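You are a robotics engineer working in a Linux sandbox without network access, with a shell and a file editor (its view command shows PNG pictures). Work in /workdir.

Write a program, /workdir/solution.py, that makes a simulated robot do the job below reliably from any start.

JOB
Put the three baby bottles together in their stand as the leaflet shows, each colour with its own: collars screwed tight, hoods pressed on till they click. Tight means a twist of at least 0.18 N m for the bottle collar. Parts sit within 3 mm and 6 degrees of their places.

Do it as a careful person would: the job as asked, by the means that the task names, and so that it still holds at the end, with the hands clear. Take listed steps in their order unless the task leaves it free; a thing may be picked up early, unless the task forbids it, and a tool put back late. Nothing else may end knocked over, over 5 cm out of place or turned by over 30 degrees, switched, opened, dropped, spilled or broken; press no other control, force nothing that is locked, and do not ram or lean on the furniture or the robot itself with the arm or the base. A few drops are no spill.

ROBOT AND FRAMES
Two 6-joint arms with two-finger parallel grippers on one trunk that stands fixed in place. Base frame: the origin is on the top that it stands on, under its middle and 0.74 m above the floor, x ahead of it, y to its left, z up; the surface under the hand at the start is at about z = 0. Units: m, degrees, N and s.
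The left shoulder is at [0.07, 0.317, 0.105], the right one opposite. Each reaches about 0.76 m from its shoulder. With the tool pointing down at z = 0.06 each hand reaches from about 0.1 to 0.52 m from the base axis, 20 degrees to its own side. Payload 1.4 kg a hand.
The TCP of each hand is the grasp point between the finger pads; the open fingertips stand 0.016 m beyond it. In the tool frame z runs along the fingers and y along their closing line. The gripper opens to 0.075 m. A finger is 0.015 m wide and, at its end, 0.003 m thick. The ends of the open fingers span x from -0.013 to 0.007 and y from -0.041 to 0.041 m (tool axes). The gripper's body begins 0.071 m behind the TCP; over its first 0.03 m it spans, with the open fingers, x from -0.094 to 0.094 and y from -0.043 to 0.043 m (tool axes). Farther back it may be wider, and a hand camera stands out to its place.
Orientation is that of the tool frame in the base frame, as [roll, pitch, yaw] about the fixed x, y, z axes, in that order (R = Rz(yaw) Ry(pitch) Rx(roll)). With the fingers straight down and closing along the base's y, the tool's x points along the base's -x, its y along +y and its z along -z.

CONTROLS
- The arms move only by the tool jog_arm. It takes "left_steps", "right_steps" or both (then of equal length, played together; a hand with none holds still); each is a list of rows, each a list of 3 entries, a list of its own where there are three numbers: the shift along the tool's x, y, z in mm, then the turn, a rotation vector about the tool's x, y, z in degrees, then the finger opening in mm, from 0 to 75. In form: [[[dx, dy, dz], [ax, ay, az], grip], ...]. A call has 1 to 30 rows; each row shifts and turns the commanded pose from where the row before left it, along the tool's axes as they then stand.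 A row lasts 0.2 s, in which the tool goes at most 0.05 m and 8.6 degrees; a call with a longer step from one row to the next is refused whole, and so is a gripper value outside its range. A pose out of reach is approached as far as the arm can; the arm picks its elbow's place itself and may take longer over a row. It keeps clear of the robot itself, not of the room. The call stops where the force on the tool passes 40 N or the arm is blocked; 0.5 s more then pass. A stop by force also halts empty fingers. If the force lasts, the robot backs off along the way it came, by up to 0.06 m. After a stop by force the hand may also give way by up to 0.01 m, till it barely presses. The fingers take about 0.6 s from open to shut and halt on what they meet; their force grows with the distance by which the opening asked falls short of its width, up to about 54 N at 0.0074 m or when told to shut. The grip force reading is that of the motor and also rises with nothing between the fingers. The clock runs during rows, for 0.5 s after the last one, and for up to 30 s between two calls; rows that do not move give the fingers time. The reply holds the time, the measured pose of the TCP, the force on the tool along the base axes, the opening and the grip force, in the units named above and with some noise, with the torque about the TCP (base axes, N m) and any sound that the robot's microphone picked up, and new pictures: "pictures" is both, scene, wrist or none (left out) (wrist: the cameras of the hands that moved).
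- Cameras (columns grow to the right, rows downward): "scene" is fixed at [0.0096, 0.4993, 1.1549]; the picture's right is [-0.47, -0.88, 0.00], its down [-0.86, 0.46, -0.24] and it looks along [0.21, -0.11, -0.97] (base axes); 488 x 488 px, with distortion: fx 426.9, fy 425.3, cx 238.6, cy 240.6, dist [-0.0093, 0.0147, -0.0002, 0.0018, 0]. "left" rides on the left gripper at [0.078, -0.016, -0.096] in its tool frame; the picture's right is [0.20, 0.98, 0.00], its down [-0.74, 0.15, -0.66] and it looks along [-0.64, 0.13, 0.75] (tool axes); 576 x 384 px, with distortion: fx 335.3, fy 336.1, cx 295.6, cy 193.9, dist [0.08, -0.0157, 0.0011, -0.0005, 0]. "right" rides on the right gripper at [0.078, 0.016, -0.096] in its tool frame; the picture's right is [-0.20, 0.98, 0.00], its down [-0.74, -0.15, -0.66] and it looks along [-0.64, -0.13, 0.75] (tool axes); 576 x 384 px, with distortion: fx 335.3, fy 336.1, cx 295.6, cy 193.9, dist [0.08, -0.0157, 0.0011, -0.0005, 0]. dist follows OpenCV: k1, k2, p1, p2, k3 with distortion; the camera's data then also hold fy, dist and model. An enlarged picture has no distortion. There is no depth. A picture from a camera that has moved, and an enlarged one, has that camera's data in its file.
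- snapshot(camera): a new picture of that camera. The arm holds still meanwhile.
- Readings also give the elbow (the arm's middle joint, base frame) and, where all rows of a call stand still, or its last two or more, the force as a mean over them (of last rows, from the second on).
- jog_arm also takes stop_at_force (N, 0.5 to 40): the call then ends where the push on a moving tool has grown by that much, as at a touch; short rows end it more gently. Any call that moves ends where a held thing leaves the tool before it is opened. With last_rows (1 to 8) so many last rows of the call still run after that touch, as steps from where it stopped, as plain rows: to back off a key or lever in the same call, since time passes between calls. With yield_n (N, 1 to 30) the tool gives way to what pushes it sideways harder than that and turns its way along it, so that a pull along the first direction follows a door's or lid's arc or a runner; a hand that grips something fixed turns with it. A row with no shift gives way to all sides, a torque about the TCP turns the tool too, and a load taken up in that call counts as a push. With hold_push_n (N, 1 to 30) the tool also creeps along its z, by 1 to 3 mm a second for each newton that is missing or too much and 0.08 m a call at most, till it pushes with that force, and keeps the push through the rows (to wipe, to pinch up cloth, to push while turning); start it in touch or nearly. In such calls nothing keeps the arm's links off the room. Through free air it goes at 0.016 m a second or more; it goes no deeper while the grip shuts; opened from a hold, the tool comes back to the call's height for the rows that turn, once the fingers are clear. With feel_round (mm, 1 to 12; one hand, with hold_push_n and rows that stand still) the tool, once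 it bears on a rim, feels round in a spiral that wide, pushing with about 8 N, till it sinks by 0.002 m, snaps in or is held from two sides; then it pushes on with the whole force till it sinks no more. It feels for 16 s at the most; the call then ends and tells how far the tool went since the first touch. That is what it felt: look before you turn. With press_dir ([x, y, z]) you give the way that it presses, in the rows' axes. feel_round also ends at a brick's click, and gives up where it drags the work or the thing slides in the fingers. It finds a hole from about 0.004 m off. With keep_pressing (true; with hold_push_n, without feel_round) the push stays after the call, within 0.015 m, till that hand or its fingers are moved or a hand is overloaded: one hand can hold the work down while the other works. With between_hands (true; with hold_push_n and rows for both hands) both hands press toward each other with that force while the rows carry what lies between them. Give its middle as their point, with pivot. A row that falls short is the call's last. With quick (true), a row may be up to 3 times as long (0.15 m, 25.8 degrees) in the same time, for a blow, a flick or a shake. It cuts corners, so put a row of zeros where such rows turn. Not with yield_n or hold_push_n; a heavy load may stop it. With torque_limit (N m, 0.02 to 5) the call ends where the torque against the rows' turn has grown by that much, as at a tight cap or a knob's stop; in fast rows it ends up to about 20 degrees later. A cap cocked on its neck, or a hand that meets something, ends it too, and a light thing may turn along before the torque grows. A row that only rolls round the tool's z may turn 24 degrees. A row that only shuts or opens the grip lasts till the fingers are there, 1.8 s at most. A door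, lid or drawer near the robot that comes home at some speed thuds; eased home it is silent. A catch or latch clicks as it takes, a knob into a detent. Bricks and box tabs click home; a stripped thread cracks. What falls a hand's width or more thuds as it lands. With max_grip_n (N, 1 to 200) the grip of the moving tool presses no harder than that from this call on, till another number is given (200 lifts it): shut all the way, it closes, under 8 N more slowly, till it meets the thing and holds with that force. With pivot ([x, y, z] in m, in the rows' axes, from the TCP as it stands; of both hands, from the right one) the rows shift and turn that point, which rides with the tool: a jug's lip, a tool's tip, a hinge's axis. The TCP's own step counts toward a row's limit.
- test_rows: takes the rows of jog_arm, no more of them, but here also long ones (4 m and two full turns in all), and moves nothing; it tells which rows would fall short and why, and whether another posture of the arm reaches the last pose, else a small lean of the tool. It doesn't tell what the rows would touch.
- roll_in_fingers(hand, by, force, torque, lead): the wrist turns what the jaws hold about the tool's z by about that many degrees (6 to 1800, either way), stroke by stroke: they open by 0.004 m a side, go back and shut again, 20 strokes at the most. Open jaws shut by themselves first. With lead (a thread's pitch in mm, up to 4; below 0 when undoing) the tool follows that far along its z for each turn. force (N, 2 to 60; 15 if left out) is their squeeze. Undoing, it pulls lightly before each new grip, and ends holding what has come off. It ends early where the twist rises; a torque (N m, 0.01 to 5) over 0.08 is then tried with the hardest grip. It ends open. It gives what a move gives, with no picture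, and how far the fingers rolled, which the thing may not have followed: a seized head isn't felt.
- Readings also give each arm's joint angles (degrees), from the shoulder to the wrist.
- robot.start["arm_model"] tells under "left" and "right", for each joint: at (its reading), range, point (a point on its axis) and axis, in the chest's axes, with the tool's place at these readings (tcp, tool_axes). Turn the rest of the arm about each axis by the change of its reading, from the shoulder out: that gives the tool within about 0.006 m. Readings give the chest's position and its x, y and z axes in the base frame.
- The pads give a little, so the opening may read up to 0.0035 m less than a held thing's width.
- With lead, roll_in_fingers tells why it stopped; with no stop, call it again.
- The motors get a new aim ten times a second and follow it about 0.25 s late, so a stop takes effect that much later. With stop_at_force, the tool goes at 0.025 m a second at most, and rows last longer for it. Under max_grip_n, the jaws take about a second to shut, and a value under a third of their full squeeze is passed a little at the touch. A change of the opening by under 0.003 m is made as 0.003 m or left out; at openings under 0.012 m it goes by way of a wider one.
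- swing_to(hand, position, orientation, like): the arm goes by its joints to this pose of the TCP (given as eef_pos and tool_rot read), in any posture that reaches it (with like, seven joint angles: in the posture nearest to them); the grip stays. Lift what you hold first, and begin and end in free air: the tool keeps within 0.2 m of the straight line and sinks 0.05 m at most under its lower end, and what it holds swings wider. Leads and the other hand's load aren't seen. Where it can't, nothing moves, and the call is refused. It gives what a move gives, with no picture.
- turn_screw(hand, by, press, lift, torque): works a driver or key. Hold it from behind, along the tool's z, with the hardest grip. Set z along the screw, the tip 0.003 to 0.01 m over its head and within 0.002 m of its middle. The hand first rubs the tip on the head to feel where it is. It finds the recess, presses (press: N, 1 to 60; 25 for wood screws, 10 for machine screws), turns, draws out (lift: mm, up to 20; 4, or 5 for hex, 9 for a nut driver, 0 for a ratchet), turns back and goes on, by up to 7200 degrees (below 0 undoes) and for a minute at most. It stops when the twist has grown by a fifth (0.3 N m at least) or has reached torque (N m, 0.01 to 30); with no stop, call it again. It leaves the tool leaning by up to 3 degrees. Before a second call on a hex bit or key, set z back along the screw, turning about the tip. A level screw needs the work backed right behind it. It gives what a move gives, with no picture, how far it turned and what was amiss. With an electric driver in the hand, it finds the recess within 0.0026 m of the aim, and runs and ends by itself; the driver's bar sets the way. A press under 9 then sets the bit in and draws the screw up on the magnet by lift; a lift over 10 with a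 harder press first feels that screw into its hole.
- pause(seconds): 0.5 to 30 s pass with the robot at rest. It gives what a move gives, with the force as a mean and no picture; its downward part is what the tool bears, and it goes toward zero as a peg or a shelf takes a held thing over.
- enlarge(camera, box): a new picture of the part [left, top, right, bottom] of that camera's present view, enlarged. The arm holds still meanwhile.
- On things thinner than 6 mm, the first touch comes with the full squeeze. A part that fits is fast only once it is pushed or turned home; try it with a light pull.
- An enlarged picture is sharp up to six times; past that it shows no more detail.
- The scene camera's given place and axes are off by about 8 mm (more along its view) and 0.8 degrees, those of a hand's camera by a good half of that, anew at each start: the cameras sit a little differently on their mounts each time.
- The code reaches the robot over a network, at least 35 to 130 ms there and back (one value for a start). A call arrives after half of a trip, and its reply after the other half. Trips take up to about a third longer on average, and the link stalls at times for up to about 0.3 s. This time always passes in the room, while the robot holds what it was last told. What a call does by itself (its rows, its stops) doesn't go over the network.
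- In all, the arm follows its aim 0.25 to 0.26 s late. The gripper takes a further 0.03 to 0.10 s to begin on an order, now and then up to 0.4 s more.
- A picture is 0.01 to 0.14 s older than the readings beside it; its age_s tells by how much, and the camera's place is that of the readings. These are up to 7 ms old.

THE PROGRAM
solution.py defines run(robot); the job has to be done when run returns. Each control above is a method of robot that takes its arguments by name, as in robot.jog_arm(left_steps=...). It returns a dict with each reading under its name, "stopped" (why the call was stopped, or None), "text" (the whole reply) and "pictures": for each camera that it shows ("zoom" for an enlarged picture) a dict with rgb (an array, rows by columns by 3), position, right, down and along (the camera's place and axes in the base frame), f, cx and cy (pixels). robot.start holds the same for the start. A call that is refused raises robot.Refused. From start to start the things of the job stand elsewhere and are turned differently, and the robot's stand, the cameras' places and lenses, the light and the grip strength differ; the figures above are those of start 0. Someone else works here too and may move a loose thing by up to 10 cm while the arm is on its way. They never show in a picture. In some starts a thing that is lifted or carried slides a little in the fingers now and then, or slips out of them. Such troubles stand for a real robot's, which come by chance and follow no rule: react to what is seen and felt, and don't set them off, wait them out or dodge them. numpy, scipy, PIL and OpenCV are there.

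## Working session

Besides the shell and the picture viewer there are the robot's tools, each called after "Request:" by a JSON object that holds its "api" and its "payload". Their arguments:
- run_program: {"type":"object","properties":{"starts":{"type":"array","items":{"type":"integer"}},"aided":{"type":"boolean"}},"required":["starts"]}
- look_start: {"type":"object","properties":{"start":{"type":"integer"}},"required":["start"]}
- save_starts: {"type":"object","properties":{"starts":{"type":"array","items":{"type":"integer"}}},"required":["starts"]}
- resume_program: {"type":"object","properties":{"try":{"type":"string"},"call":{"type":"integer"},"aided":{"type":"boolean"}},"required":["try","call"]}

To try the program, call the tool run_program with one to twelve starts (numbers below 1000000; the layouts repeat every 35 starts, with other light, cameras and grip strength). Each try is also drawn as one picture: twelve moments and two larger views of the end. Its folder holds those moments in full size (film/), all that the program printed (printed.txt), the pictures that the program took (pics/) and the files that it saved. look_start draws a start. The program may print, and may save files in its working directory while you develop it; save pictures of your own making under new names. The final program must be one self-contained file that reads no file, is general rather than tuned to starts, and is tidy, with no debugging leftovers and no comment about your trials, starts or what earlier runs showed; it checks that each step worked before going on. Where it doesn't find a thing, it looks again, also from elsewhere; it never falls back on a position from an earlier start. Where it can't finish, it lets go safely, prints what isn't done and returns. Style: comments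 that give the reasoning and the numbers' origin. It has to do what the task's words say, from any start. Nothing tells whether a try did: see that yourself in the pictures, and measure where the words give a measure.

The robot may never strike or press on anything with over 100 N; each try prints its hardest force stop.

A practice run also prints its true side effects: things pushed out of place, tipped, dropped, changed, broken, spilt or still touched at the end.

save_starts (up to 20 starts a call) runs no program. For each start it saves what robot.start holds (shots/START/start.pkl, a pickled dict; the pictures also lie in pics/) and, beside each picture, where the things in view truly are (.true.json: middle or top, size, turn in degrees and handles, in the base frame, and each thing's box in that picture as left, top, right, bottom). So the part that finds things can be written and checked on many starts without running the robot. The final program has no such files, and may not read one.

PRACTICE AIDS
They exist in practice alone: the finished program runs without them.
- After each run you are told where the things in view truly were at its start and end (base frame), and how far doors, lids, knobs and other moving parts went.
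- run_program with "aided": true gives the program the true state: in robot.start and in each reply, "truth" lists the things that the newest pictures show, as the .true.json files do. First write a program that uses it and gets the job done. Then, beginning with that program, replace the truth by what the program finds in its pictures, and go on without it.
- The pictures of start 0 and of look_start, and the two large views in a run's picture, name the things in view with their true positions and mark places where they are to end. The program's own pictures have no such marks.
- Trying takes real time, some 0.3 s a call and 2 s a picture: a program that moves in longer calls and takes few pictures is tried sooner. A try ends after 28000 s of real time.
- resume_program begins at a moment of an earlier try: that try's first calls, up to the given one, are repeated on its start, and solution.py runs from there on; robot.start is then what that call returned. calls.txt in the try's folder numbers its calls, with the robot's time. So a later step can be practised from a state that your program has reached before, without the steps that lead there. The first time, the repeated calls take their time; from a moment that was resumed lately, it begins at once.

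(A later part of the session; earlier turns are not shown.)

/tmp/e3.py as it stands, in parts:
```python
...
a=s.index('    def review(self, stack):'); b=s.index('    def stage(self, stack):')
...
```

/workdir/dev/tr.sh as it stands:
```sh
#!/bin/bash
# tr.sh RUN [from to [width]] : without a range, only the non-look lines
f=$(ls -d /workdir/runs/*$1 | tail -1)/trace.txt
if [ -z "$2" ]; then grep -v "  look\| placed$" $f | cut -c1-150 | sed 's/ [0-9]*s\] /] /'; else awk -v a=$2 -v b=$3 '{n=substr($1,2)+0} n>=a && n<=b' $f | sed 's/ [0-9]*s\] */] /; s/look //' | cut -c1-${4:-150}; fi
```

Request:
{"api": "run_program", "payload": {"starts": [60,61,62,63,64,65,66,2069], "aided": true}}

```text
start 60: the program ran to its end; ended at 2562 s after 1507 calls; force stops 5, the hardest at 46 N; side effects: none; picture: runs/061_start60/film.png
truly, at the start (base frame, m): bottle stand middle [0.32, -0.088, 0.016], turned 27.0 degrees; baby bottle middle [0.329, 0.348, 0.063], turned 82.0 degrees; bottle vent middle [0.166, 0.093, 0.012], turned 142.0 degrees; bottle teat middle [0.016, 0.124, 0.019], turned 136.0 degrees; baby bottle middle [0.352, 0.179, 0.063], turned -123.0 degrees; bottle vent middle [0.505, 0.337, 0.017], turned -83.0 degrees; bottle teat middle [0.261, 0.208, 0.027], turned -75.0 degrees; baby bottle middle [0.234, 0.325, 0.063], turned -173.0 degrees; bottle vent middle [0.452, 0.145, 0.019], turned -3.0 degrees; bottle teat middle [0.495, 0.215, 0.024], turned 119.0 degrees; bottle collar middle [0.386, -0.53, 0.019], turned 43.0 degrees; teat hood middle [0.268, -0.382, 0.032], turned -97.0 degrees; bottle collar middle [0.254, -0.47, 0.022], turned 159.0 degrees; teat hood middle [0.453, -0.392, 0.032], turned 70.0 degrees;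 bottle collar middle [0.341, -0.269, 0.02], turned -127.0 degrees; teat hood middle [0.098, -0.489, 0.024], turned 9.0 degrees
truly, at the end (base frame, m): bottle stand middle [0.322, -0.089, 0.016], turned 26.0 degrees; baby bottle middle [0.244, -0.128, 0.064], turned -16.0 degrees; baby bottle middle [0.401, -0.05, 0.064], turned 89.0 degrees; bottle collar middle [0.244, -0.128, 0.12], turned 63.0 degrees; teat hood middle [0.244, -0.128, 0.15], turned -82.0 degrees; bottle collar middle [0.323, -0.089, 0.12], turned 156.0 degrees; teat hood middle [0.323, -0.089, 0.15], turned 101.0 degrees; bottle collar middle [0.401, -0.05, 0.12], turned 77.0 degrees; teat hood middle [0.401, -0.05, 0.15], turned 156.0 degrees; drip dish middle [0.045, 0.615, 0.023], turned -90.0 degrees; wooden knob middle [-0.042, 0.615, 0.028], turned -90.0 degrees; yellow towel middle [0.234, 0.646, 0.015], its own corners [[0.129, 0.519, 0.001], [0.32, 0.528, 0.002], [0.331, 0.769, 0.001], [0.138, 0.763, 0.001]], 33% lying open; drying board middle [0.005, 0.66, 0.004], turned -90.0 degrees; drip grid middle [0.045, 0.712, 0.017], turned -90.0 degrees; drying board middle [0.327, -0.398, 0.004], turned -87.0 degrees; brush head middle [-0.042, 0.712, 0.029], turned -90.0 degrees
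297 the right arm was stopped in row 9 (right hand): the held thing left the tool; th
420 the grip on the beige teat failed at 11 mm
END [5.5, 6.0, 6.0] MB 235 troubles 36 calls 1507 robot 2562 wall 3915 cpu 171

start 61: the program ran to its end; ended at 2573 s after 1484 calls; force stops 6, the hardest at 43 N; side effects: none; picture: runs/061_start61/film.png
truly, at the start (base frame, m): bottle stand middle [0.328, -0.014, 0.016], turned 39.0 degrees; baby bottle middle [0.352, 0.487, 0.026], turned 2.0 degrees; bottle vent middle [0.196, 0.304, 0.012], turned 176.0 degrees; bottle teat middle [0.094, 0.151, 0.019], turned -35.0 degrees; baby bottle middle [0.438, 0.361, 0.063], turned 122.0 degrees; bottle vent middle [0.352, 0.251, 0.02], turned -141.0 degrees; bottle teat middle [0.53, 0.175, 0.027], turned -167.0 degrees; baby bottle middle [0.266, 0.48, 0.026], turned -2.0 degrees; bottle vent middle [0.523, 0.287, 0.016], turned 81.0 degrees; bottle teat middle [0.458, 0.205, 0.027], turned 54.0 degrees; bottle collar middle [0.543, -0.348, 0.022], turned 179.0 degrees; teat hood middle [0.404, -0.315, 0.032], turned -123.0 degrees; bottle collar middle [0.239, -0.24, 0.019], turned 85.0 degrees; teat hood middle [0.326, -0.396, 0.032], turned 111.0 degrees; bottle collar middle [0.439, -0.238, 0.019], turned 173.0 degrees; teat hood middle [0.212, -0.363, 0.029], turned -101.0 degrees
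truly, at the end (base frame, m): bottle stand middle [0.33, -0.015, 0.016], turned 40.0 degrees; baby bottle middle [0.262, -0.072, 0.064], turned -28.0 degrees; baby bottle middle [0.331, -0.015, 0.064], turned 16.0 degrees; bottle vent middle [0.331, -0.015, 0.09], turned -24.0 degrees; baby bottle middle [0.398, 0.04, 0.064], turned 104.0 degrees; bottle collar middle [0.262, -0.072, 0.12], turned -61.0 degrees; teat hood middle [0.262, -0.072, 0.15], turned -64.0 degrees; bottle collar middle [0.331, -0.015, 0.12], turned -34.0 degrees; teat hood middle [0.331, -0.015, 0.15], turned 147.0 degrees; bottle collar middle [0.398, 0.04, 0.12], turned 20.0 degrees; teat hood middle [0.398, 0.04, 0.15], turned 101.0 degrees; yellow towel middle [0.284, 0.695, 0.014], its own corners [[0.161, 0.566, 0.001], [0.37, 0.578, 0.002], [0.381, 0.819, 0.001], [0.188, 0.813, 0.001]], 34% lying open; drying board middle [0.384, -0.368, 0.004], turned -93.0 degrees; drying board middle [0.375, 0.285, 0.022], turned -90.0 degrees
374 the green collar does not sit in its place
682 the green hood does not sit in its place
END [6.0, 5.5, 6.0] MB 232 troubles 37 calls 1484 robot 2573 wall 4132 cpu 146

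start 62: the program ran to its end; ended at 2406 s after 1485 calls; force stops 0; side effects: none; picture: runs/061_start62/film.png
truly, at the start (base frame, m): bottle stand middle [0.326, -0.14, 0.016], turned -20.0 degrees; baby bottle middle [0.359, 0.272, 0.063], turned 83.0 degrees; bottle vent middle [0.2, 0.074, 0.017], turned 90.0 degrees; bottle teat middle [0.159, 0.133, 0.019], turned -99.0 degrees; baby bottle middle [0.614, 0.176, 0.026], turned -91.0 degrees; bottle vent middle [0.388, 0.146, 0.02], turned -86.0 degrees; bottle teat middle [0.5, 0.316, 0.023], turned 94.0 degrees; baby bottle middle [0.226, 0.138, 0.063], turned 173.0 degrees; bottle vent middle [0.464, 0.191, 0.02], turned -51.0 degrees; bottle teat middle [0.446, 0.086, 0.027], turned 31.0 degrees; bottle collar middle [0.453, -0.431, 0.022], turned -48.0 degrees; teat hood middle [0.429, -0.539, 0.032], turned 47.0 degrees; bottle collar middle [0.282, -0.337, 0.022], turned -62.0 degrees; teat hood middle [0.551, -0.557, 0.028], turned 27.0 degrees; bottle collar middle [0.372, -0.331, 0.02], turned 117.0 degrees; teat hood middle [0.148, -0.443, 0.024], turned 106.0 degrees
truly, at the end (base frame, m): bottle stand middle [0.329, -0.139, 0.016], turned -20.0 degrees; baby bottle middle [0.246, -0.11, 0.064], turned -6.0 degrees; baby bottle middle [0.329, -0.138, 0.064], turned 65.0 degrees; bottle teat middle [0.411, -0.169, 0.146], turned -23.0 degrees; baby bottle middle [0.411, -0.169, 0.064], turned 104.0 degrees; bottle collar middle [0.246, -0.11, 0.12], turned -80.0 degrees; teat hood middle [0.246, -0.11, 0.15], turned 115.0 degrees; teat hood middle [0.329, -0.138, 0.15], turned 156.0 degrees; drip dish middle [0.095, 0.565, 0.023], turned -90.0 degrees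; wooden knob middle [0.008, 0.565, 0.028], turned -90.0 degrees; drying board middle [0.055, 0.61, 0.004], turned -90.0 degrees; drip grid middle [0.095, 0.662, 0.017], turned -90.0 degrees; yellow towel middle [0.284, 0.596, 0.015], its own corners [[0.179, 0.469, 0.001], [0.37, 0.478, 0.002], [0.381, 0.719, 0.001], [0.188, 0.713, 0.001]], 33% lying open; brush head middle [0.008, 0.662, 0.029], turned -90.0 degrees; drying board middle [0.374, -0.459, 0.004], turned -92.0 degrees; drying board middle [0.38, 0.185, 0.022], turned -92.0 degrees
379 the right arm was stopped in row 4 (right hand): the held thing left the tool; th
409 the beige teat has slipped
END [6.0, 6.0, 5.5] MB 235 troubles 38 calls 1485 robot 2406 wall 3819 cpu 130

start 63: the program ran to its end; ended at 2497 s after 1511 calls; force stops 2, the hardest at 41 N; side effects: none; picture: runs/061_start63/film.png
truly, at the start (base frame, m): bottle stand middle [0.279, 0.203, 0.016], turned -174.0 degrees; baby bottle middle [0.25, 0.711, 0.063], turned 0.0 degrees; bottle vent middle [0.064, 0.676, 0.012], turned 92.0 degrees; bottle teat middle [0.134, 0.564, 0.027], turned -35.0 degrees; baby bottle middle [0.368, 0.7, 0.063], turned 17.0 degrees; bottle vent middle [0.227, 0.582, 0.02], turned 145.0 degrees; bottle teat middle [0.448, 0.532, 0.019], turned -101.0 degrees; baby bottle middle [0.15, 0.642, 0.063], turned -13.0 degrees; bottle vent middle [0.206, 0.477, 0.016], turned 90.0 degrees; bottle teat middle [0.325, 0.493, 0.027], turned 151.0 degrees; teat hood middle [0.284, -0.144, 0.032], turned 56.0 degrees; bottle collar middle [0.139, -0.176, 0.022], turned 12.0 degrees; teat hood middle [0.409, -0.109, 0.032], turned 50.0 degrees; bottle collar middle [0.276,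 -0.032, 0.022], turned 159.0 degrees; teat hood middle [0.105, -0.059, 0.032], turned -165.0 degrees; leaflet middle [0.565, 0.25, 0.133], turned -88.0 degrees
truly, at the end (base frame, m): bottle stand middle [0.28, 0.203, 0.016], turned -174.0 degrees; baby bottle middle [0.368, 0.211, 0.064], turned 179.0 degrees; baby bottle middle [0.281, 0.202, 0.064], turned -62.0 degrees; bottle collar middle [0.368, 0.211, 0.12], turned 47.0 degrees; teat hood middle [0.368, 0.211, 0.15], turned 87.0 degrees; bottle collar middle [0.281, 0.202, 0.12], turned -4.0 degrees; teat hood middle [0.281, 0.202, 0.15], turned 73.0 degrees; teat hood middle [0.193, 0.194, 0.15], turned -167.0 degrees; drying board middle [0.265, 0.593, 0.022], turned -95.0 degrees
108 the green bottle is no longer where it was
171 the green bottle is no longer where it was
END [5.5, 6.0, 6.0] MB 232 troubles 40 calls 1511 robot 2497 wall 4026 cpu 136

start 64: the program ran to its end; ended at 3658 s after 1542 calls; force stops 0; side effects: none; picture: runs/061_start64/film.png
truly, at the start (base frame, m): bottle stand middle [0.378, 0.036, 0.016], turned -4.0 degrees; baby bottle middle [0.375, 0.45, 0.063], turned -90.0 degrees; bottle vent middle [0.182, 0.323, 0.012], turned -134.0 degrees; bottle teat middle [0.174, 0.433, 0.019], turned 118.0 degrees; baby bottle middle [0.439, 0.287, 0.063], turned -126.0 degrees; bottle vent middle [0.375, 0.373, 0.05], turned -90.0 degrees; bottle teat middle [0.549, 0.33, 0.023], turned 72.0 degrees; baby bottle middle [0.302, 0.479, 0.063], turned 171.0 degrees; bottle vent middle [0.534, 0.405, 0.017], turned -161.0 degrees; bottle teat middle [0.521, 0.256, 0.024], turned -147.0 degrees; bottle collar middle [0.315, -0.195, 0.022],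 turned -79.0 degrees; teat hood middle [0.34, -0.348, 0.032], turned 61.0 degrees; teat hood middle [0.422, -0.276, 0.032], turned 92.0 degrees; bottle collar middle [0.471, -0.367, 0.022], turned -161.0 degrees; teat hood middle [0.256, -0.309, 0.032], turned 172.0 degrees; drying board middle [0.346, -0.253, 0.004], turned -99.0 degrees
truly, at the end (base frame, m): bottle stand middle [0.378, 0.036, 0.016], turned -4.0 degrees; baby bottle middle [0.291, 0.042, 0.064], turned -125.0 degrees; baby bottle middle [0.379, 0.036, 0.064], turned -164.0 degrees; bottle vent middle [0.291, 0.042, 0.091], turned -145.0 degrees; bottle teat middle [0.467, 0.031, 0.147], turned -174.0 degrees; bottle teat middle [0.292, 0.042, 0.147], turned -147.0 degrees; bottle collar middle [0.291, 0.042, 0.126], turned -54.0 degrees; teat hood middle [0.34, -0.348, 0.032], turned 61.0 degrees; teat hood middle [0.422, -0.276, 0.032], turned 92.0 degrees; bottle collar middle [0.466, 0.03, 0.127], turned -13.0 degrees; teat hood middle [0.256, -0.309, 0.032], turned 172.0 degrees; drip dish middle [0.095, 0.765, 0.023], turned -90.0 degrees; wooden knob middle [0.008, 0.765, 0.028], turned -90.0 degrees; drying board middle [0.375, 0.385, 0.022], turned -90.0 degrees; drying board middle [0.346, -0.253, 0.004], turned -99.0 degrees; drying board middle [0.055, 0.81, 0.004], turned -90.0 degrees
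147 the left arm was stopped in row 5 (left hand): the held thing left the tool; the 
250 the left arm was out of reach
END [4.5, 4.5, 2.0] MB 236 troubles 21 calls 1542 robot 3658 wall 3685 cpu 813

start 65: the program ran to its end; ended at 1704 s after 1011 calls; force stops 0; side effects: none; picture: runs/061_start65/film.png
truly, at the start (base frame, m): bottle stand middle [0.425, 0.161, 0.016], turned 54.0 degrees; baby bottle middle [0.401, 0.582, 0.063], turned 147.0 degrees; bottle vent middle [0.225, 0.418, 0.016], turned -77.0 degrees; bottle teat middle [0.079, 0.451, 0.019], turned 138.0 degrees; baby bottle middle [0.527, 0.578, 0.063], turned 23.0 degrees; bottle vent middle [0.317, 0.441, 0.02], turned 148.0 degrees; bottle teat middle [0.423, 0.371, 0.027], turned -95.0 degrees; baby bottle middle [0.259, 0.687, 0.026], turned 6.0 degrees; bottle vent middle [0.424, 0.5, 0.02], turned 162.0 degrees; bottle teat middle [0.512, 0.354, 0.024], turned 147.0 degrees; bottle collar middle [0.547, -0.094, 0.02], turned -153.0 degrees; teat hood middle [0.365, -0.062, 0.032], turned -158.0 degrees; bottle collar middle [0.268, -0.153, 0.022], turned -19.0 degrees; teat hood middle [0.438, -0.28, 0.029], turned 169.0 degrees; bottle collar middle [0.446, -0.118, 0.022], turned 120.0 degrees; teat hood middle [0.286, -0.262, 0.032], turned 175.0 degrees
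truly, at the end (base frame, m): bottle stand middle [0.426, 0.16, 0.016], turned 53.0 degrees; teat hood middle [0.426, 0.161, 0.15], turned -63.0 degrees; bottle collar middle [0.479, 0.231, 0.12], turned -15.0 degrees; teat hood middle [0.479, 0.231, 0.15], turned -107.0 degrees; drying board middle [0.376, 0.486, 0.022], turned -90.0 degrees; drip dish middle [0.095, 0.865, 0.023], turned -90.0 degrees; wooden knob middle [0.008, 0.865, 0.028], turned -90.0 degrees
416 the green collar does not sit in its place
470 the yellow collar does not sit in its place
END [6.0, 6.0, 6.0] MB 235 troubles 5 calls 1011 robot 1704 wall 2251 cpu 158

start 66: the program ran to its end; ended at 1517 s after 886 calls; force stops 0; side effects: none; picture: runs/061_start66/film.png
truly, at the start (base frame, m): bottle stand middle [0.296, -0.042, 0.016], turned 123.0 degrees; baby bottle middle [0.336, 0.366, 0.063], turned -92.0 degrees; bottle vent middle [0.173, 0.161, 0.012], turned 167.0 degrees; bottle teat middle [0.245, 0.174, 0.024], turned -51.0 degrees; baby bottle middle [0.581, 0.34, 0.026], turned 93.0 degrees; bottle vent middle [0.437, 0.204, 0.02], turned -125.0 degrees; bottle teat middle [0.315, 0.324, 0.027], turned -116.0 degrees; baby bottle middle [0.254, 0.397, 0.063], turned 44.0 degrees; bottle vent middle [0.401, 0.384, 0.02], turned 57.0 degrees; bottle teat middle [0.547, 0.412, 0.019], turned 113.0 degrees; bottle collar middle [0.323, -0.468, 0.02], turned -148.0 degrees; teat hood middle [0.32, -0.287, 0.032], turned -32.0 degrees; bottle collar middle [0.211, -0.242, 0.021], turned 129.0 degrees; teat hood middle [0.463, -0.21, 0.03], turned 71.0 degrees; bottle collar middle [0.41, -0.307, 0.022], turned 168.0 degrees; teat hood middle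 [0.219, -0.382, 0.032], turned -92.0 degrees
truly, at the end (base frame, m): bottle stand middle [0.296, -0.042, 0.016], turned 123.0 degrees; baby bottle middle [0.344, -0.116, 0.064], turned 100.0 degrees; bottle vent middle [0.249, 0.033, 0.09], turned -140.0 degrees; baby bottle middle [0.296, -0.041, 0.064], turned 92.0 degrees; bottle teat middle [0.296, -0.041, 0.146], turned -130.0 degrees; baby bottle middle [0.248, 0.033, 0.064], turned -87.0 degrees; bottle collar middle [0.344, -0.116, 0.12], turned 145.0 degrees; teat hood middle [0.344, -0.116, 0.15], turned -40.0 degrees; teat hood middle [0.296, -0.041, 0.15], turned -134.0 degrees; bottle collar middle [0.248, 0.033, 0.12], turned 103.0 degrees; teat hood middle [0.248, 0.033, 0.15], turned -67.0 degrees; drip dish middle [0.095, 0.665, 0.023], turned -90.0 degrees; drying board middle [0.055, 0.71, 0.004], turned -90.0 degrees; yellow towel middle [0.284, 0.696, 0.015], its own corners [[0.179, 0.569, 0.001], [0.37, 0.578, 0.002], [0.381, 0.819, 0.001], [0.188, 0.813, 0.001]], 33% lying open; drip grid middle [0.095, 0.762, 0.017], turned -90.0 degrees; drying board middle [0.334, 0.301, 0.022], turned -92.0 degrees
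434 the yellow collar does not sit in its place
691 the green hood does not sit in its place
END [6.0, 6.0, 6.0] MB 229 troubles 4 calls 886 robot 1517 wall 2026 cpu 135

start 2069: the program ran to its end; ended at 2538 s after 1511 calls; force stops 4, the hardest at 45 N; side effects: none; picture: runs/061_start2069/film.png
truly, at the start (base frame, m): bottle stand middle [0.312, 0.228, 0.016], turned 19.0 degrees; baby bottle middle [0.622, 0.563, 0.026], turned 98.0 degrees; bottle vent middle [0.203, 0.614, 0.017], turned 90.0 degrees; bottle teat middle [0.111, 0.497, 0.019], turned -24.0 degrees; baby bottle middle [0.349, 0.788, 0.026], turned -173.0 degrees; bottle vent middle [0.305, 0.569, 0.02], turned 9.0 degrees; bottle teat middle [0.429, 0.683, 0.027], turned 124.0 degrees; baby bottle middle [0.254, 0.787, 0.026], turned -8.0 degrees; bottle vent middle [0.513, 0.469, 0.016], turned 38.0 degrees; bottle teat middle [0.413, 0.622, 0.027], turned -90.0 degrees; bottle collar middle [0.495, 0.075, 0.02], turned 41.0 degrees; teat hood middle [0.466, -0.18, 0.03], turned 60.0 degrees; bottle collar middle [0.209, 0.022, 0.02], turned -127.0 degrees; teat hood middle [0.347, -0.154, 0.032], turned 25.0 degrees; bottle collar middle [0.376, -0.048, 0.022], turned 113.0 degrees; teat hood middle [0.247, -0.162, 0.03], turned 89.0 degrees
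truly, at the end (base frame, m): bottle stand middle [0.314, 0.228, 0.016], turned 18.0 degrees; baby bottle middle [0.231, 0.2, 0.064], turned -143.0 degrees; bottle vent middle [0.397, 0.256, 0.09], turned -61.0 degrees; baby bottle middle [0.313, 0.228, 0.064], turned -98.0 degrees; baby bottle middle [0.397, 0.256, 0.064], turned 6.0 degrees; bottle vent middle [0.23, 0.201, 0.09], turned 117.0 degrees; bottle collar middle [0.231, 0.2, 0.12], turned -161.0 degrees; teat hood middle [0.231, 0.2, 0.15], turned 137.0 degrees; bottle collar middle [0.313, 0.228, 0.12], turned 94.0 degrees; teat hood middle [0.313, 0.228, 0.15], turned 83.0 degrees; bottle collar middle [0.397, 0.256, 0.12], turned -48.0 degrees; teat hood middle [0.397, 0.256, 0.15], turned 150.0 degrees; drying board middle [0.375, 0.585, 0.022], turned -90.0 degrees
355 the left arm was stopped in row 6 (left hand): the held thing left the tool; the 
449 the green collar does not sit in its place
END [6.0, 6.0, 5.5] MB 234 troubles 31 calls 1511 robot 2538 wall 4037 cpu 169
```

```bash
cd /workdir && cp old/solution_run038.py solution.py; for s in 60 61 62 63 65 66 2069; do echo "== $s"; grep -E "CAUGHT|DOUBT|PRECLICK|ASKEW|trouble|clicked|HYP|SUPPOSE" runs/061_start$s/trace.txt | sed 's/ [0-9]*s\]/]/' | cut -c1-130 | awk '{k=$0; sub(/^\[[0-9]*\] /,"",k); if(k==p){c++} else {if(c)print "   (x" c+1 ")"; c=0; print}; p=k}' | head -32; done
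```

```text
== 60
[297] trouble: the right arm was stopped in row 9 (right hand): the held thing left the tool; the commanded pose is now the measur
[367] SUPPOSE ('beige', 'teat') green -> None
[420] trouble: the grip on the beige teat failed at 11 mm
[425] SUPPOSE ('beige', 'teat') green -> None
[463] trouble: the right arm was stopped in row 4 (right hand): the held thing left the tool; the commanded pose is now the measur
[509] DOUBT ('collar', 'yellow')
[510] trouble: the yellow collar does not sit in its place
[513] HYP green collar score 0.01 share 0.80 tilt 30 [-14.  13.  -5.]
[513] SUPPOSE ('green', 'collar') green -> None
[534] ASKEW ('collar', 'green') [ 1.8 -3.6  0. ]
[552] CAUGHT? yellow collar lean 26 lift 15.9 bottle 14.2 true [16.0]
[801] PRECLICK True
[801] DOUBT ('hood', 'green')
[802] trouble: the green hood does not sit in its place
[820] ASKEW ('hood', 'pink') [ 7.7 -1.7  0. ]
[828] HYP pink hood score 0.73 share 1.00 tilt 25 [ 7.  1. -1.]
[830] trouble: the pink hood does not sit in its place
[849] ASKEW ('hood', 'yellow') [-7.6 -1.7  0. ]
[857] HYP yellow hood score 0.65 share 1.00 tilt 21 [-8. -3.  7.]
[859] trouble: the yellow hood does not sit in its place
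[871] HYP yellow hood score 0.09 share 0.35 tilt 26 [17.  6.  2.]
[871] CAUGHT? green hood lean 25 lift 13.9 bottle 10.1 true [14.0]
[888] CAUGHT? pink hood lean 51 lift 14.6 bottle -0.8 true [0.0]
[915] HYP yellow hood score 0.60 share 0.88 tilt 28 [ 1.  0. -1.]
[919] CAUGHT? yellow hood lean 26 lift 14.8 bottle -1.3 true [0.0]
[983] trouble: the green hood did not click
[999] pink hood clicked
[1013] yellow hood clicked
[1029] trouble: the green hood did not click
== 61
[373] DOUBT ('collar', 'green')
[374] trouble: the green collar does not sit in its place
[395] ASKEW ('collar', 'pink') [-5.   0.2  0. ]
[435] CAUGHT? green collar lean 16 lift 15.3 bottle 14.6 true [16.0]
[672] ASKEW ('hood', 'green') [3.6 4.2 0. ]
[682] trouble: the green hood does not sit in its place
[721] PRECLICK True
[721] DOUBT ('hood', 'pink')
[722] trouble: the pink hood does not sit in its place
[756] CAUGHT? green hood lean 46 lift 15.3 bottle -1.2 true [0.0]
[780] CAUGHT? pink hood lean 25 lift 14.0 bottle 13.0 true [14.0]
[808] ASKEW ('hood', 'yellow') [-7.7  4.1  0. ]
[814] HYP yellow hood score 0.84 share 0.71 tilt 23 [-14.   6.   1.]
[818] trouble: the yellow hood does not sit in its place
[837] CAUGHT? yellow hood lean 0 lift 15.7 bottle -1.1 true [0.0]
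[886] green hood clicked
[901] trouble: the pink hood did not click
[915] yellow hood clicked
[930] trouble: the pink hood did not click
== 62
[286] SUPPOSE ('blue', 'vent') pink -> None
[379] trouble: the right arm was stopped in row 4 (right hand): the held thing left the tool; the commanded pose is now the measur
[409] trouble: the beige teat has slipped
[414] SUPPOSE ('beige', 'teat') yellow -> None
[467] DOUBT ('collar', 'green')
[468] trouble: the green collar does not sit in its place
[509] ASKEW ('collar', 'yellow') [-4.4  2.4  0. ]
[527] CAUGHT? green collar lean 10 lift 16.3 bottle 15.6 true [17.0]
[755] ASKEW ('hood', 'green') [ 5.5 -3.6  0. ]
[761] HYP green hood score 0.85 share 0.53 tilt 23 [15. -2.  0.]
[765] trouble: the green hood does not sit in its place
[788] ASKEW ('hood', 'pink') [-4.7 -3.5  0. ]
[827] PRECLICK True
[827] DOUBT ('hood', 'yellow')
[828] trouble: the yellow hood does not sit in its place
[844] CAUGHT? green hood lean 50 lift 14.5 bottle -0.6 true [0.0]
[870] CAUGHT? yellow hood lean 25 lift 14.5 bottle -1.1 true [15.0]
[899] green hood clicked
[911] pink hood clicked
[928] trouble: the yellow hood did not click
== 63
[108] trouble: the green bottle is no longer where it was
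   (x4)
[455] ASKEW ('collar', 'green') [-3.6 -4.   0. ]
[507] DOUBT ('collar', 'yellow')
[508] trouble: the yellow collar does not sit in its place
[519] CAUGHT? yellow collar lean 11 lift 13.3 bottle 12.8 true [13.0]
[772] PRECLICK True
[772] DOUBT ('hood', 'green')
[775] trouble: the green hood does not sit in its place
[791] trouble: the grip on the pink hood failed at 0 mm
[822] ASKEW ('hood', 'yellow') [0.4 7.3 0. ]
[835] trouble: the yellow hood does not sit in its place
[848] CAUGHT? green hood lean 35 lift 14.5 bottle -1.0 true [14.0]
[883] ASKEW ('hood', 'pink') [2. 7. 0.]
[889] HYP pink hood score 0.78 share 0.71 tilt 24 [ 8. 13.  0.]
[893] trouble: the pink hood does not sit in its place
[906] HYP yellow hood score 0.80 share 1.00 tilt 22 [-0.  2.  0.]
[912] CAUGHT? yellow hood lean 19 lift 12.9 bottle -0.2 true [0.0]
[944] CAUGHT? pink hood lean 40 lift 14.9 bottle -1.7 true [0.0]
[972] trouble: the green hood did not click
[987] pink hood clicked
[1001] yellow hood clicked
[1016] trouble: the green hood did not click
== 65
[406] ASKEW ('collar', 'green') [-4.9 -0.3  0. ]
[416] trouble: the green collar does not sit in its place
[469] DOUBT ('collar', 'yellow')
[470] trouble: the yellow collar does not sit in its place
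[485] CAUGHT? green collar lean 0 lift 15.7 bottle 0.7 true [0.0]
[508] CAUGHT? yellow collar lean 21 lift 15.0 bottle 14.0 true [15.0]
[764] DOUBT ('hood', 'green')
[765] trouble: the green hood does not sit in its place
[798] ASKEW ('hood', 'pink') [-6.1 -2.4  0. ]
[808] trouble: the pink hood does not sit in its place
[836] ASKEW ('hood', 'yellow') [ 0.  -8.7  0. ]
[842] HYP yellow hood score 0.80 share 0.52 tilt 21 [ -0. -14.   1.]
[846] trouble: the yellow hood does not sit in its place
[853] HYP green hood score 0.43 share 0.98 tilt 22 [ 7. -1. -7.]
[857] CAUGHT? green hood lean 45 lift 13.4 bottle -0.2 true [0.0]
[886] CAUGHT? pink hood lean 30 lift 15.2 bottle 0.0 true [0.0]
[912] CAUGHT? yellow hood lean -35 lift 14.0 bottle 1.7 true [0.0]
[983] green hood clicked
[996] pink hood clicked
[1010] yellow hood clicked
== 66
[401] ASKEW ('collar', 'pink') [-1.2 -3.3  0. ]
[433] DOUBT ('collar', 'yellow')
[434] trouble: the yellow collar does not sit in its place
[447] CAUGHT? yellow collar lean 10 lift 13.7 bottle 13.1 true [14.0]
[681] ASKEW ('hood', 'green') [-8.6 -0.9  0. ]
[691] HYP green hood score 0.77 share 1.00 tilt 24 [-6. -4.  8.]
[691] trouble: the green hood does not sit in its place
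[712] DOUBT ('hood', 'pink')
[713] trouble: the pink hood does not sit in its place
[731] ASKEW ('hood', 'yellow') [ 2.2 -6.8  0. ]
[739] HYP yellow hood score 0.70 share 0.90 tilt 25 [-2. -9.  8.]
[741] trouble: the yellow hood does not sit in its place
[756] CAUGHT? green hood lean -15 lift 15.1 bottle 0.2 true [0.0]
[779] CAUGHT? pink hood lean 35 lift 16.5 bottle -1.0 true [0.0]
[809] CAUGHT? yellow hood lean 50 lift 15.2 bottle -1.0 true [0.0]
[860] green hood clicked
[872] pink hood clicked
[885] yellow hood clicked
== 2069
[355] trouble: the left arm was stopped in row 6 (left hand): the held thing left the tool; the commanded pose is now the measured
[448] DOUBT ('collar', 'green')
[449] trouble: the green collar does not sit in its place
[472] ASKEW ('collar', 'pink') [-5.   2.9  0. ]
[497] ASKEW ('collar', 'yellow') [-2.5  3.6  0. ]
[515] CAUGHT? green collar lean 11 lift 14.6 bottle 14.0 true [15.0]
[754] ASKEW ('hood', 'green') [-3.4  5.3  0. ]
[788] ASKEW ('hood', 'pink') [0.2 8.9 0. ]
[800] HYP pink hood score 0.73 share 1.00 tilt 23 [1. 5. 3.]
[800] trouble: the pink hood does not sit in its place
[837] PRECLICK True
[837] DOUBT ('hood', 'yellow')
[838] trouble: the yellow hood does not sit in its place
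[854] CAUGHT? pink hood lean 36 lift 14.2 bottle -0.0 true [0.0]
[876] HYP yellow hood score 0.43 share 0.59 tilt 21 [10.  6. -9.]
[880] CAUGHT? yellow hood lean 30 lift 15.0 bottle -1.2 true [15.0]
[931] trouble: the yellow hood does not lie in the fingers as it did
[953] trouble: the yellow hood is no longer where it was
[956] HYP yellow hood score 0.12 share 1.00 tilt 26 [16. -4.  6.]
[956] SUPPOSE ('yellow', 'hood') yellow -> None
[1074] green hood clicked
[1087] pink hood clicked
[1102] trouble: the yellow hood did not click
```

```bash
cd /workdir && grep -E "trouble|placed|nudge|grip |set_down [a-z]|SUPPOSE|survey [0-9]" runs/061_start64/trace.txt | grep -v look | sed 's/ [0-9]*s\]/]/' | cut -c1-170 | head -70
```

```text
[109] survey 31s cpu leaflet [ 0.56 -0.24  0.21] pegs [0.26 0.38 0.37 0.38 0.47 0.38] missing set() 18
[111] grip green bottle [0.44 0.29 0.08] axis [ 0.02 -0.    1.  ] left lean 20 h 68 q [-1. 19. 93. 49.  1.  2.] 0.4s
[134] green bottle placed
[136] grip pink bottle [0.37 0.45 0.08] axis [ 0.02 -0.    1.  ] left lean 15 h 68 q [24. 17. 95. 54. -1. -1.] 0.4s
[147] trouble: the left arm was stopped in row 5 (left hand): the held thing left the tool; the commanded pose is now the measured one
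[151] grip yellow bottle [0.3  0.48 0.08] axis [ 0.02 -0.    1.  ] left lean 20 h 68 q [ 35.   1. 114.  46.  -0.   1.] 0.3s
[173] yellow bottle placed
[175] grip pink bottle [0.4  0.44 0.08] axis [ 0.02 -0.    1.  ] left lean 20 h 68 q [ 20.  17.  95.  51. -11. -29.] 0.4s
[195] pink bottle placed
[197] grip blue vent [0.52 0.42 0.02] axis [-0.33  0.89  0.32] left lean 55 h 75 q [ 27.  50.  61.  63.  18. -80.] 0.3s
[220] blue vent placed
[222] grip blue vent [0.37 0.37 0.07] axis [-0.   -0.01  1.  ] left lean 35 h 75 q [ 13.  -7. 125.  27.   1.   2.] 0.4s
[244] blue vent placed
[246] grip blue vent [0.17 0.34 0.02] axis [-0.69  0.69  0.2 ] left lean -70 h 75 q [ 22. -20. 144.  61.  12.  65.] 0.3s
[250] trouble: the left arm was out of reach
[254] grip blue vent [0.17 0.34 0.02] axis [-0.69  0.69  0.2 ] left lean 65 h 75 q [ 57. -10. 144.  67.  10. -82.] 0.3s
[259] trouble: the left arm was out of reach
[263] grip blue vent [0.17 0.34 0.02] axis [-0.69  0.69  0.2 ] left lean -90 h 75 q [  5.  -7. 139.  63.  -2.  48.] 3.7s
[272] set_down blue vent
[282] grip blue vent [0.3  0.21 0.02] axis [-0.97 -0.01  0.23] right lean 55 h 75 q [  77.   54.   56.   56.   19. -102.] 0.3s
[310] blue vent placed
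[313] grip beige teat [0.17 0.43 0.01] axis [0.01 0.   1.  ] left lean 20 h 31 q [ 52. -19. 140.  53.  19.  70.] 0.2s
[332] beige teat placed
[334] grip beige teat [0.52 0.26 0.02] axis [ 0.02 -0.41  0.91] left lean 30 h 31 q [-10.  40.  71.  54.  -1.  51.] 0.1s
[336] trouble: the beige teat is no longer where it was
[339] grip beige teat [0.54 0.33 0.01] axis [0.31 0.   0.95] left lean 40 h 31 q [ 4. 44. 64. 49.  1.  3.] 0.1s
[364] beige teat placed
[366] SUPPOSE ('beige', 'teat') pink -> None
[370] grip beige teat [0.5  0.2  0.01] axis [0.   0.01 1.  ] left lean 25 h 31 q [-12.  33.  85.  37.   2.   4.] 0.1s
[381] trouble: the left arm was stopped in row 4 (left hand): the held thing left the tool; the commanded pose is now the measured one
[385] SUPPOSE ('beige', 'teat') pink -> None
[391] nudge beige teat [0.56 0.18 0.02] axis [-0.34  0.1  -0.94] left from [0.61 0.22 0.02] to [0.54 0.17 0.02] z [ 0.58 -0.15 -0.8 ] 0.2s
[399] SUPPOSE ('beige', 'teat') pink -> None
[405] nudge beige teat [0.52 0.21 0.01] axis [ 0.71 -0.58 -0.4 ] left from [0.55 0.2  0.03] to [0.5  0.21 0.03] z [ 0.26  0.29 -0.92] 0.3s
[413] SUPPOSE ('beige', 'teat') pink -> None
[417] grip beige teat [0.49 0.22 0.01] axis [ 0.62 -0.67 -0.42] left lean 120 h 31 q [-13.  53.  54.  68.   3.  34.] 0.6s
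[429] set_down beige teat
[439] grip beige teat [ 0.3  -0.06  0.01] axis [ 0.92 -0.01 -0.38] right lean 110 h 31 q [39. 29. 94. 58. -2. 39.] 1.0s
[449] set_down beige teat
[458] grip beige teat [ 0.3  -0.06  0.01] axis [ 0.64 -0.65 -0.41] right lean 95 h 31 q [ 27.  26. 105.  55. -18.  71.] 1.2s
[469] set_down beige teat
[479] grip beige teat [0.2  0.11 0.01] axis [ 0.01 -0.03  1.  ] right lean 25 h 31 q [ 71.  22. 100.  32.  -1.   0.] 0.3s
[506] beige teat placed
[508] grip green collar [ 0.24 -0.16  0.02] axis [0.02 0.   1.  ] left lean 25 h 14 q [-67.  40.  76.  40.  -1.  -4.] 0.3s
[530] green collar placed
[533] grip pink collar [ 0.31 -0.19  0.02] axis [0.01 0.   1.  ] right lean 20 h 14 q [ 23.  -6. 133.  33.  -0.  -0.] 0.3s
[555] pink collar placed
[557] grip yellow collar [ 0.47 -0.37  0.02] axis [ 0.02 -0.01  1.  ] right lean 35 h 14 q [-16.  18. 110.  27. -24. -40.] 0.2s
[582] trouble: the yellow collar does not sit in its place
[584] grip yellow collar [0.47 0.03 0.13] axis [-0.02 -0.    1.  ] left lean 30 h 14 q [-33.  32.  67.  51.  -3.  -4.] 8.2s
[602] trouble: the yellow collar does not lie in the fingers as it did
[608] set_down yellow collar
[694] trouble: no beige teat found
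[770] trouble: no blue vent found
[786] grip yellow bottle [0.43 0.16 0.02] axis [ 0.95 -0.31 -0.08] left lean 120 h 68 q [-24.  21. 105.  28. -11.   0.] 1.5s
[795] set_down yellow bottle
[831] grip yellow bottle [ 0.16 -0.02  0.03] axis [ 0.36 -0.93 -0.01] right lean -95 h 68 q [ 73.  24.  98.  68.  -5. -39.] 1.8s
[841] set_down yellow bottle
[854] grip yellow bottle [ 0.42 -0.45  0.03] axis [ 0.38  0.92 -0.  ] right lean -80 h 68 q [-25.  27.  91.  61.  10.  88.] 1.6s
[864] set_down yellow bottle
[873] grip yellow bottle [ 0.45 -0.51  0.02] axis [-0.71 -0.71  0.01] right lean -85 h 68 q [-25.  42.  69.  68.  -4. -70.] 1.5s
[882] set_down yellow bottle
[891] grip yellow bottle [ 0.33 -0.48  0.03] axis [-0.93 -0.37  0.02] right lean 55 h 68 q [-59.   8. 132.  34. -34. 101.] 0.3s
[912] yellow bottle placed
[914] SUPPOSE ('blue', 'vent') yellow -> None
[977] trouble: no blue vent found
[984] SUPPOSE ('blue', 'vent') yellow -> None
[1049] trouble: no blue vent found
[1056] SUPPOSE ('blue', 'vent') yellow -> None
[1118] trouble: no blue vent found
```

View /workdir/runs/061_start64/film.png

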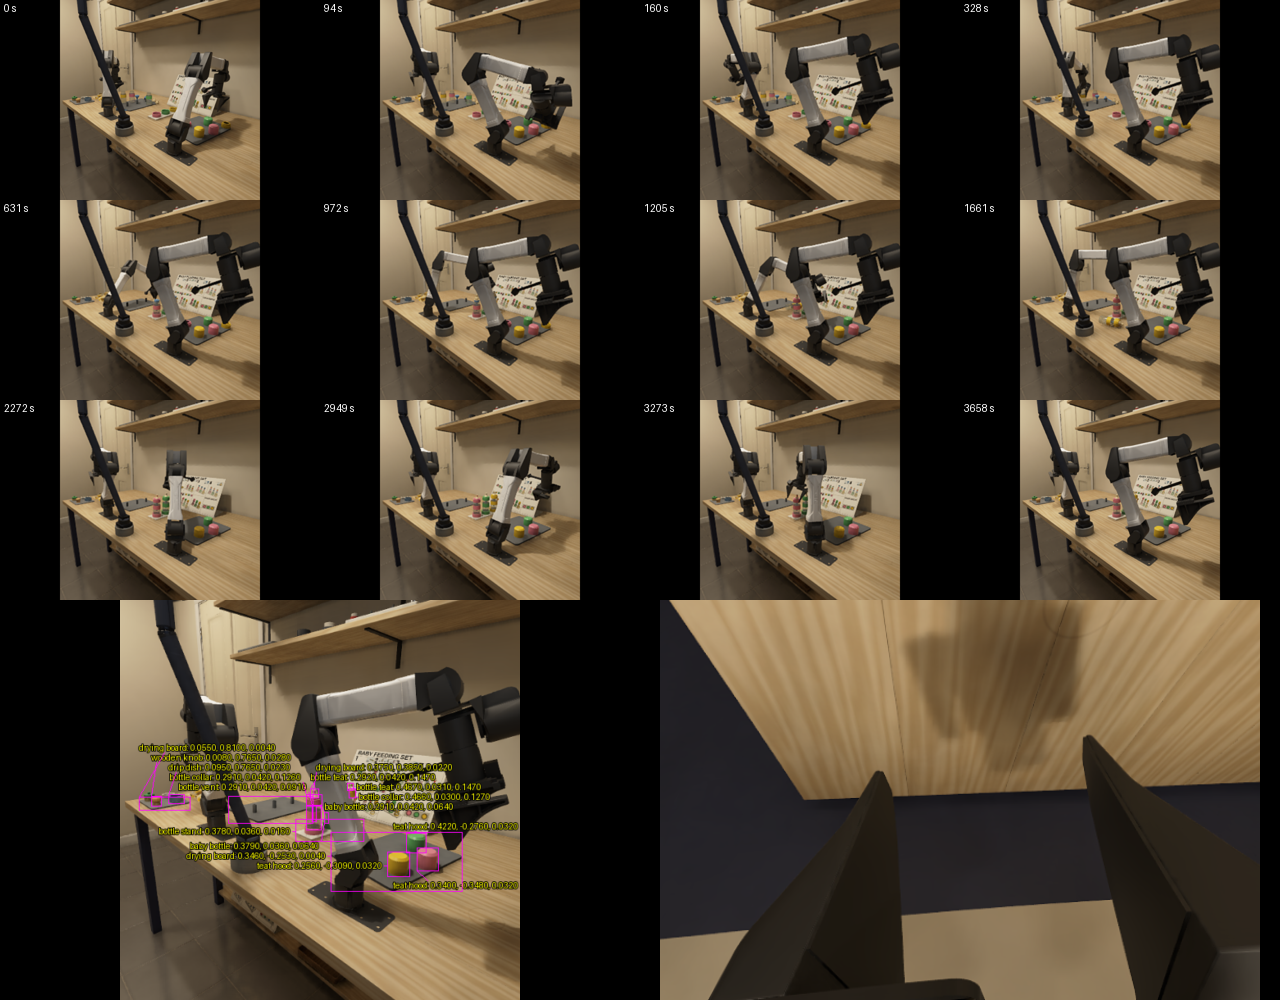

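```bash
cd /workdir && sh dev/tr.sh 061_start64 580 612 220; sh dev/tr.sh 061_start62 858 876 220; sh dev/tr.sh 061_start63 838 852 220;  sh dev/tr.sh 061_start2069 870 884 220; python3 dev/lk.py 061_start64 590 595 599 -n 3 && cp v/a.png v/b1.png; python3 dev/lk.py 061_start62 866 870 872 -n 3 && cp v/a.png v/b2.png; python3 dev/lk.py 061_start63 844 848 850 -n 3 && python3 -c "
import cv2,numpy as np
cv2.imwrite('v/a.png',np.vstack([cv2.imread(f) for f in('v/b1.png','v/b2.png','v/a.png')]))"
```

```text
[581] DOUBT ('collar', 'yellow')
[582] r  sitting<acc_ yc80/4 e(-1.8,1.8,-0.3) t1/0 bt95/5 e(-1.1,1.6,-1.5) t1/0
[582] sits True [-0.38 -0.09  0.25] tilt 0.6
[582] trouble: the yellow collar does not sit in its place
[584] r  sitting<acc_ yc75/5 e(-1.6,1.8,-0.4) t1/0 bt95/5 e(-0.7,1.6,-1.5) t1/0
[584] sits True [-0.6  -0.07  0.19] tilt 1.3
[584] grip yellow collar [0.47 0.03 0.13] axis [-0.02 -0.    1.  ] left lean 30 h 14 q [-33.  32.  67.  51.  -3.  -4.] 8.2s
[587] l  check<pick yc79/5 e(-1.2,2.2,-0.6) t1/0 bt94/5 e(-0.6,1.7,-1.5) t1/0
[590] l  check<pick yc62/8 e(-1.1,2.0,-0.8) t1/0 yb83/4 bt93/5 e(-0.5,1.4,-1.5) t1/0
[596] l  has_caught<hc_ yc*40/8! e(1.8,-0.3,14.9) t1/1 yb75/4 bt95/3 e(1.3,0.6,-1.6) t1/1
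[596] CAUGHT? yellow collar lean 30 lift 16.7 bottle -1.0 true [0.0]
[598] l  watch yc*46/8! e(4.1,-2.0,17.0) t1/1 bt31/8! e(4.3,-1.4,-58.7) t1/1
[599] l  watch yc*40/8! e(4.1,-2.0,17.0) t1/1 bt33/8! e(4.3,-1.4,-58.7) t1/1
[599] put yellow collar lean 30 open 0.0507 q [-33.  33.  64.  53.  -1.  -2.]
[601] l  watch<line_up yc*37/8! e(3.7,-1.6,16.5) t1/1 bt33/9! e(5.3,-2.4,-55.7) t1/1
[602] l  watch<line_up yc*42/8! e(3.7,-1.6,16.5) t1/1 bt35/9! e(5.3,-2.4,-55.7) t1/1
[602] trouble: the yellow collar does not lie in the fingers as it did
[603] back_out [0.46 0.03 0.2 ]
[608] back_out [0.46 0.04 0.25]
[608] set_down yellow collar
[610] l  watch<set_down yc*33/8! e(-1.4,4.5,0.7) t13/13 yb0/4! bt50/4?
[611] l  watch<set_down yc*43/9! e(-1.4,4.5,0.7) t13/13 yb0/4! bt48/4?
[859] r  sitting<accept yh87/3 gh82/3 e(-1.3,0.0,-1.0) t1/0
[859] sits True [-0.63  0.61  0.47] tilt 1.0
[859] green hood placed
[860] r  sitting<acc_ yh87/3 e(-1.2,0.3,-1.4) t1/0 gh83/3
[860] sits True [-0.92 -0.49 -0.08] tilt 1.2
[860] grip yellow hood [ 0.41 -0.17  0.15] axis [0.02 0.   1.  ] right lean 25 h 38 q [23.  7. 87. 63.  9. 20.] 7.5s
[862] r  check<pick yh80/5 e(-1.2,0.3,-1.4) t1/0
[865] r  check<pick yc77/3 e(-1.8,0.1,-1.0) t1/0 yh66/10 e(-1.2,0.2,-1.3) t1/0
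[870] r  has_caught<hc_ yh*78/9 e(-1.1,-1.0,-1.3) t1/0
[870] CAUGHT? yellow hood lean 25 lift 14.5 bottle -1.1 true [15.0]
[872] r  watch yh*65/9 e(-0.8,-0.8,-1.2) t1/0
[872] put yellow hood lean 25 open 0.0509 q [24.  6. 89. 61. 10. 20.]
[874] r  watch<line_up yh*69/9 e(-1.4,-0.1,-0.5) t1/0
[876] r  watch<line_up yh*70/9 e(-1.8,-0.4,-0.4) t0/1
[839] l  inspect<sitting gr81/6 pr75/6 yr79/6 gc80/3 pc72/8 yc99/3 e(0.4,-2.0,0.4) t1/0 gh66/9 e(-0.3,-1.1,-0.1) t1/0 ph66/6 yh15/3? pb70/10 yb74/10 gb61/9
[839] sits True [-0.77  1.05  0.58] tilt 1.0
[839] grip green hood [0.28 0.2  0.15] axis [ 0.01 -0.01  1.  ] left lean 35 h 38 q [-27. -34. 121.  59.  -0.   0.] 7.4s
[841] l  check<pick pc79/6 gh85/5 e(-0.3,-1.1,-0.1) t1/0 ph77/4 pb78/3
[844] l  check<pick pc83/3 gh70/9 e(-0.3,-1.1,-0.1) t1/0 ph55/3 yh76/3 pb79/5
[848] l  has_caught<hc_ gh*80/9 e(-0.5,-0.8,-0.6) t1/0 gc42/3? e(-0.4,-1.3,-15.5) t1/0 pc68/4 ph86/5 pb73/5
[848] CAUGHT? green hood lean 35 lift 14.5 bottle -1.0 true [14.0]
[850] l  watch gh*64/9 e(-0.2,-1.0,-0.8) t1/1 pc42/7!
[850] put green hood lean 35 open 0.0508 q [-25. -34. 121.  58.   3.   6.]
[852] l  watch<line_up gh*65/9 e(-0.2,-1.8,-0.9) t1/0 ph76/6 pc53/7 pb51/5
[870] l  sitting<accept gh89/7 yh91/4 ph83/6 e(-3.3,-0.5,1.5) t1/0 gb88/3 yb77/3
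[870] sits True [0.16 0.41 1.67] tilt 1.3
[870] pink hood placed
[871] l  sitting<acc_ gh92/7 yh90/4 e(-4.0,-1.0,-1.2) t2/0 ph84/6 yb77/3
[871] sits True [-1.03 -0.17  0.59] tilt 1.9
[871] grip yellow hood [0.39 0.26 0.15] axis [ 0.03 -0.    1.  ] left lean 30 h 38 q [-10.  -2.  99.  56.  -9. -16.] 7.3s
[873] l  check<pick yh81/5 e(-3.9,-0.9,-1.3) t2/0
[876] HYP yellow hood score 0.43 share 0.59 tilt 21 [10.  6. -9.]
[876] l  check<pick yh46/8! e(-3.9,-0.9,-1.3) t2/0
[880] l  has_caught<hc_ yh*79/9 e(-2.8,-0.2,-1.2) t1/0 yc47/3? e(-2.7,-1.3,-16.3) t1/0
[880] CAUGHT? yellow hood lean 30 lift 15.0 bottle -1.2 true [15.0]
[882] l  watch yh*71/9 e(-1.7,-0.5,-1.2) t1/0
[882] put yellow hood lean 30 open 0.0511 q [-13.   0.  97.  61. -20. -38.]
[884] l  watch<line_up yh*68/9 e(-1.8,-1.0,-1.6) t1/2
```

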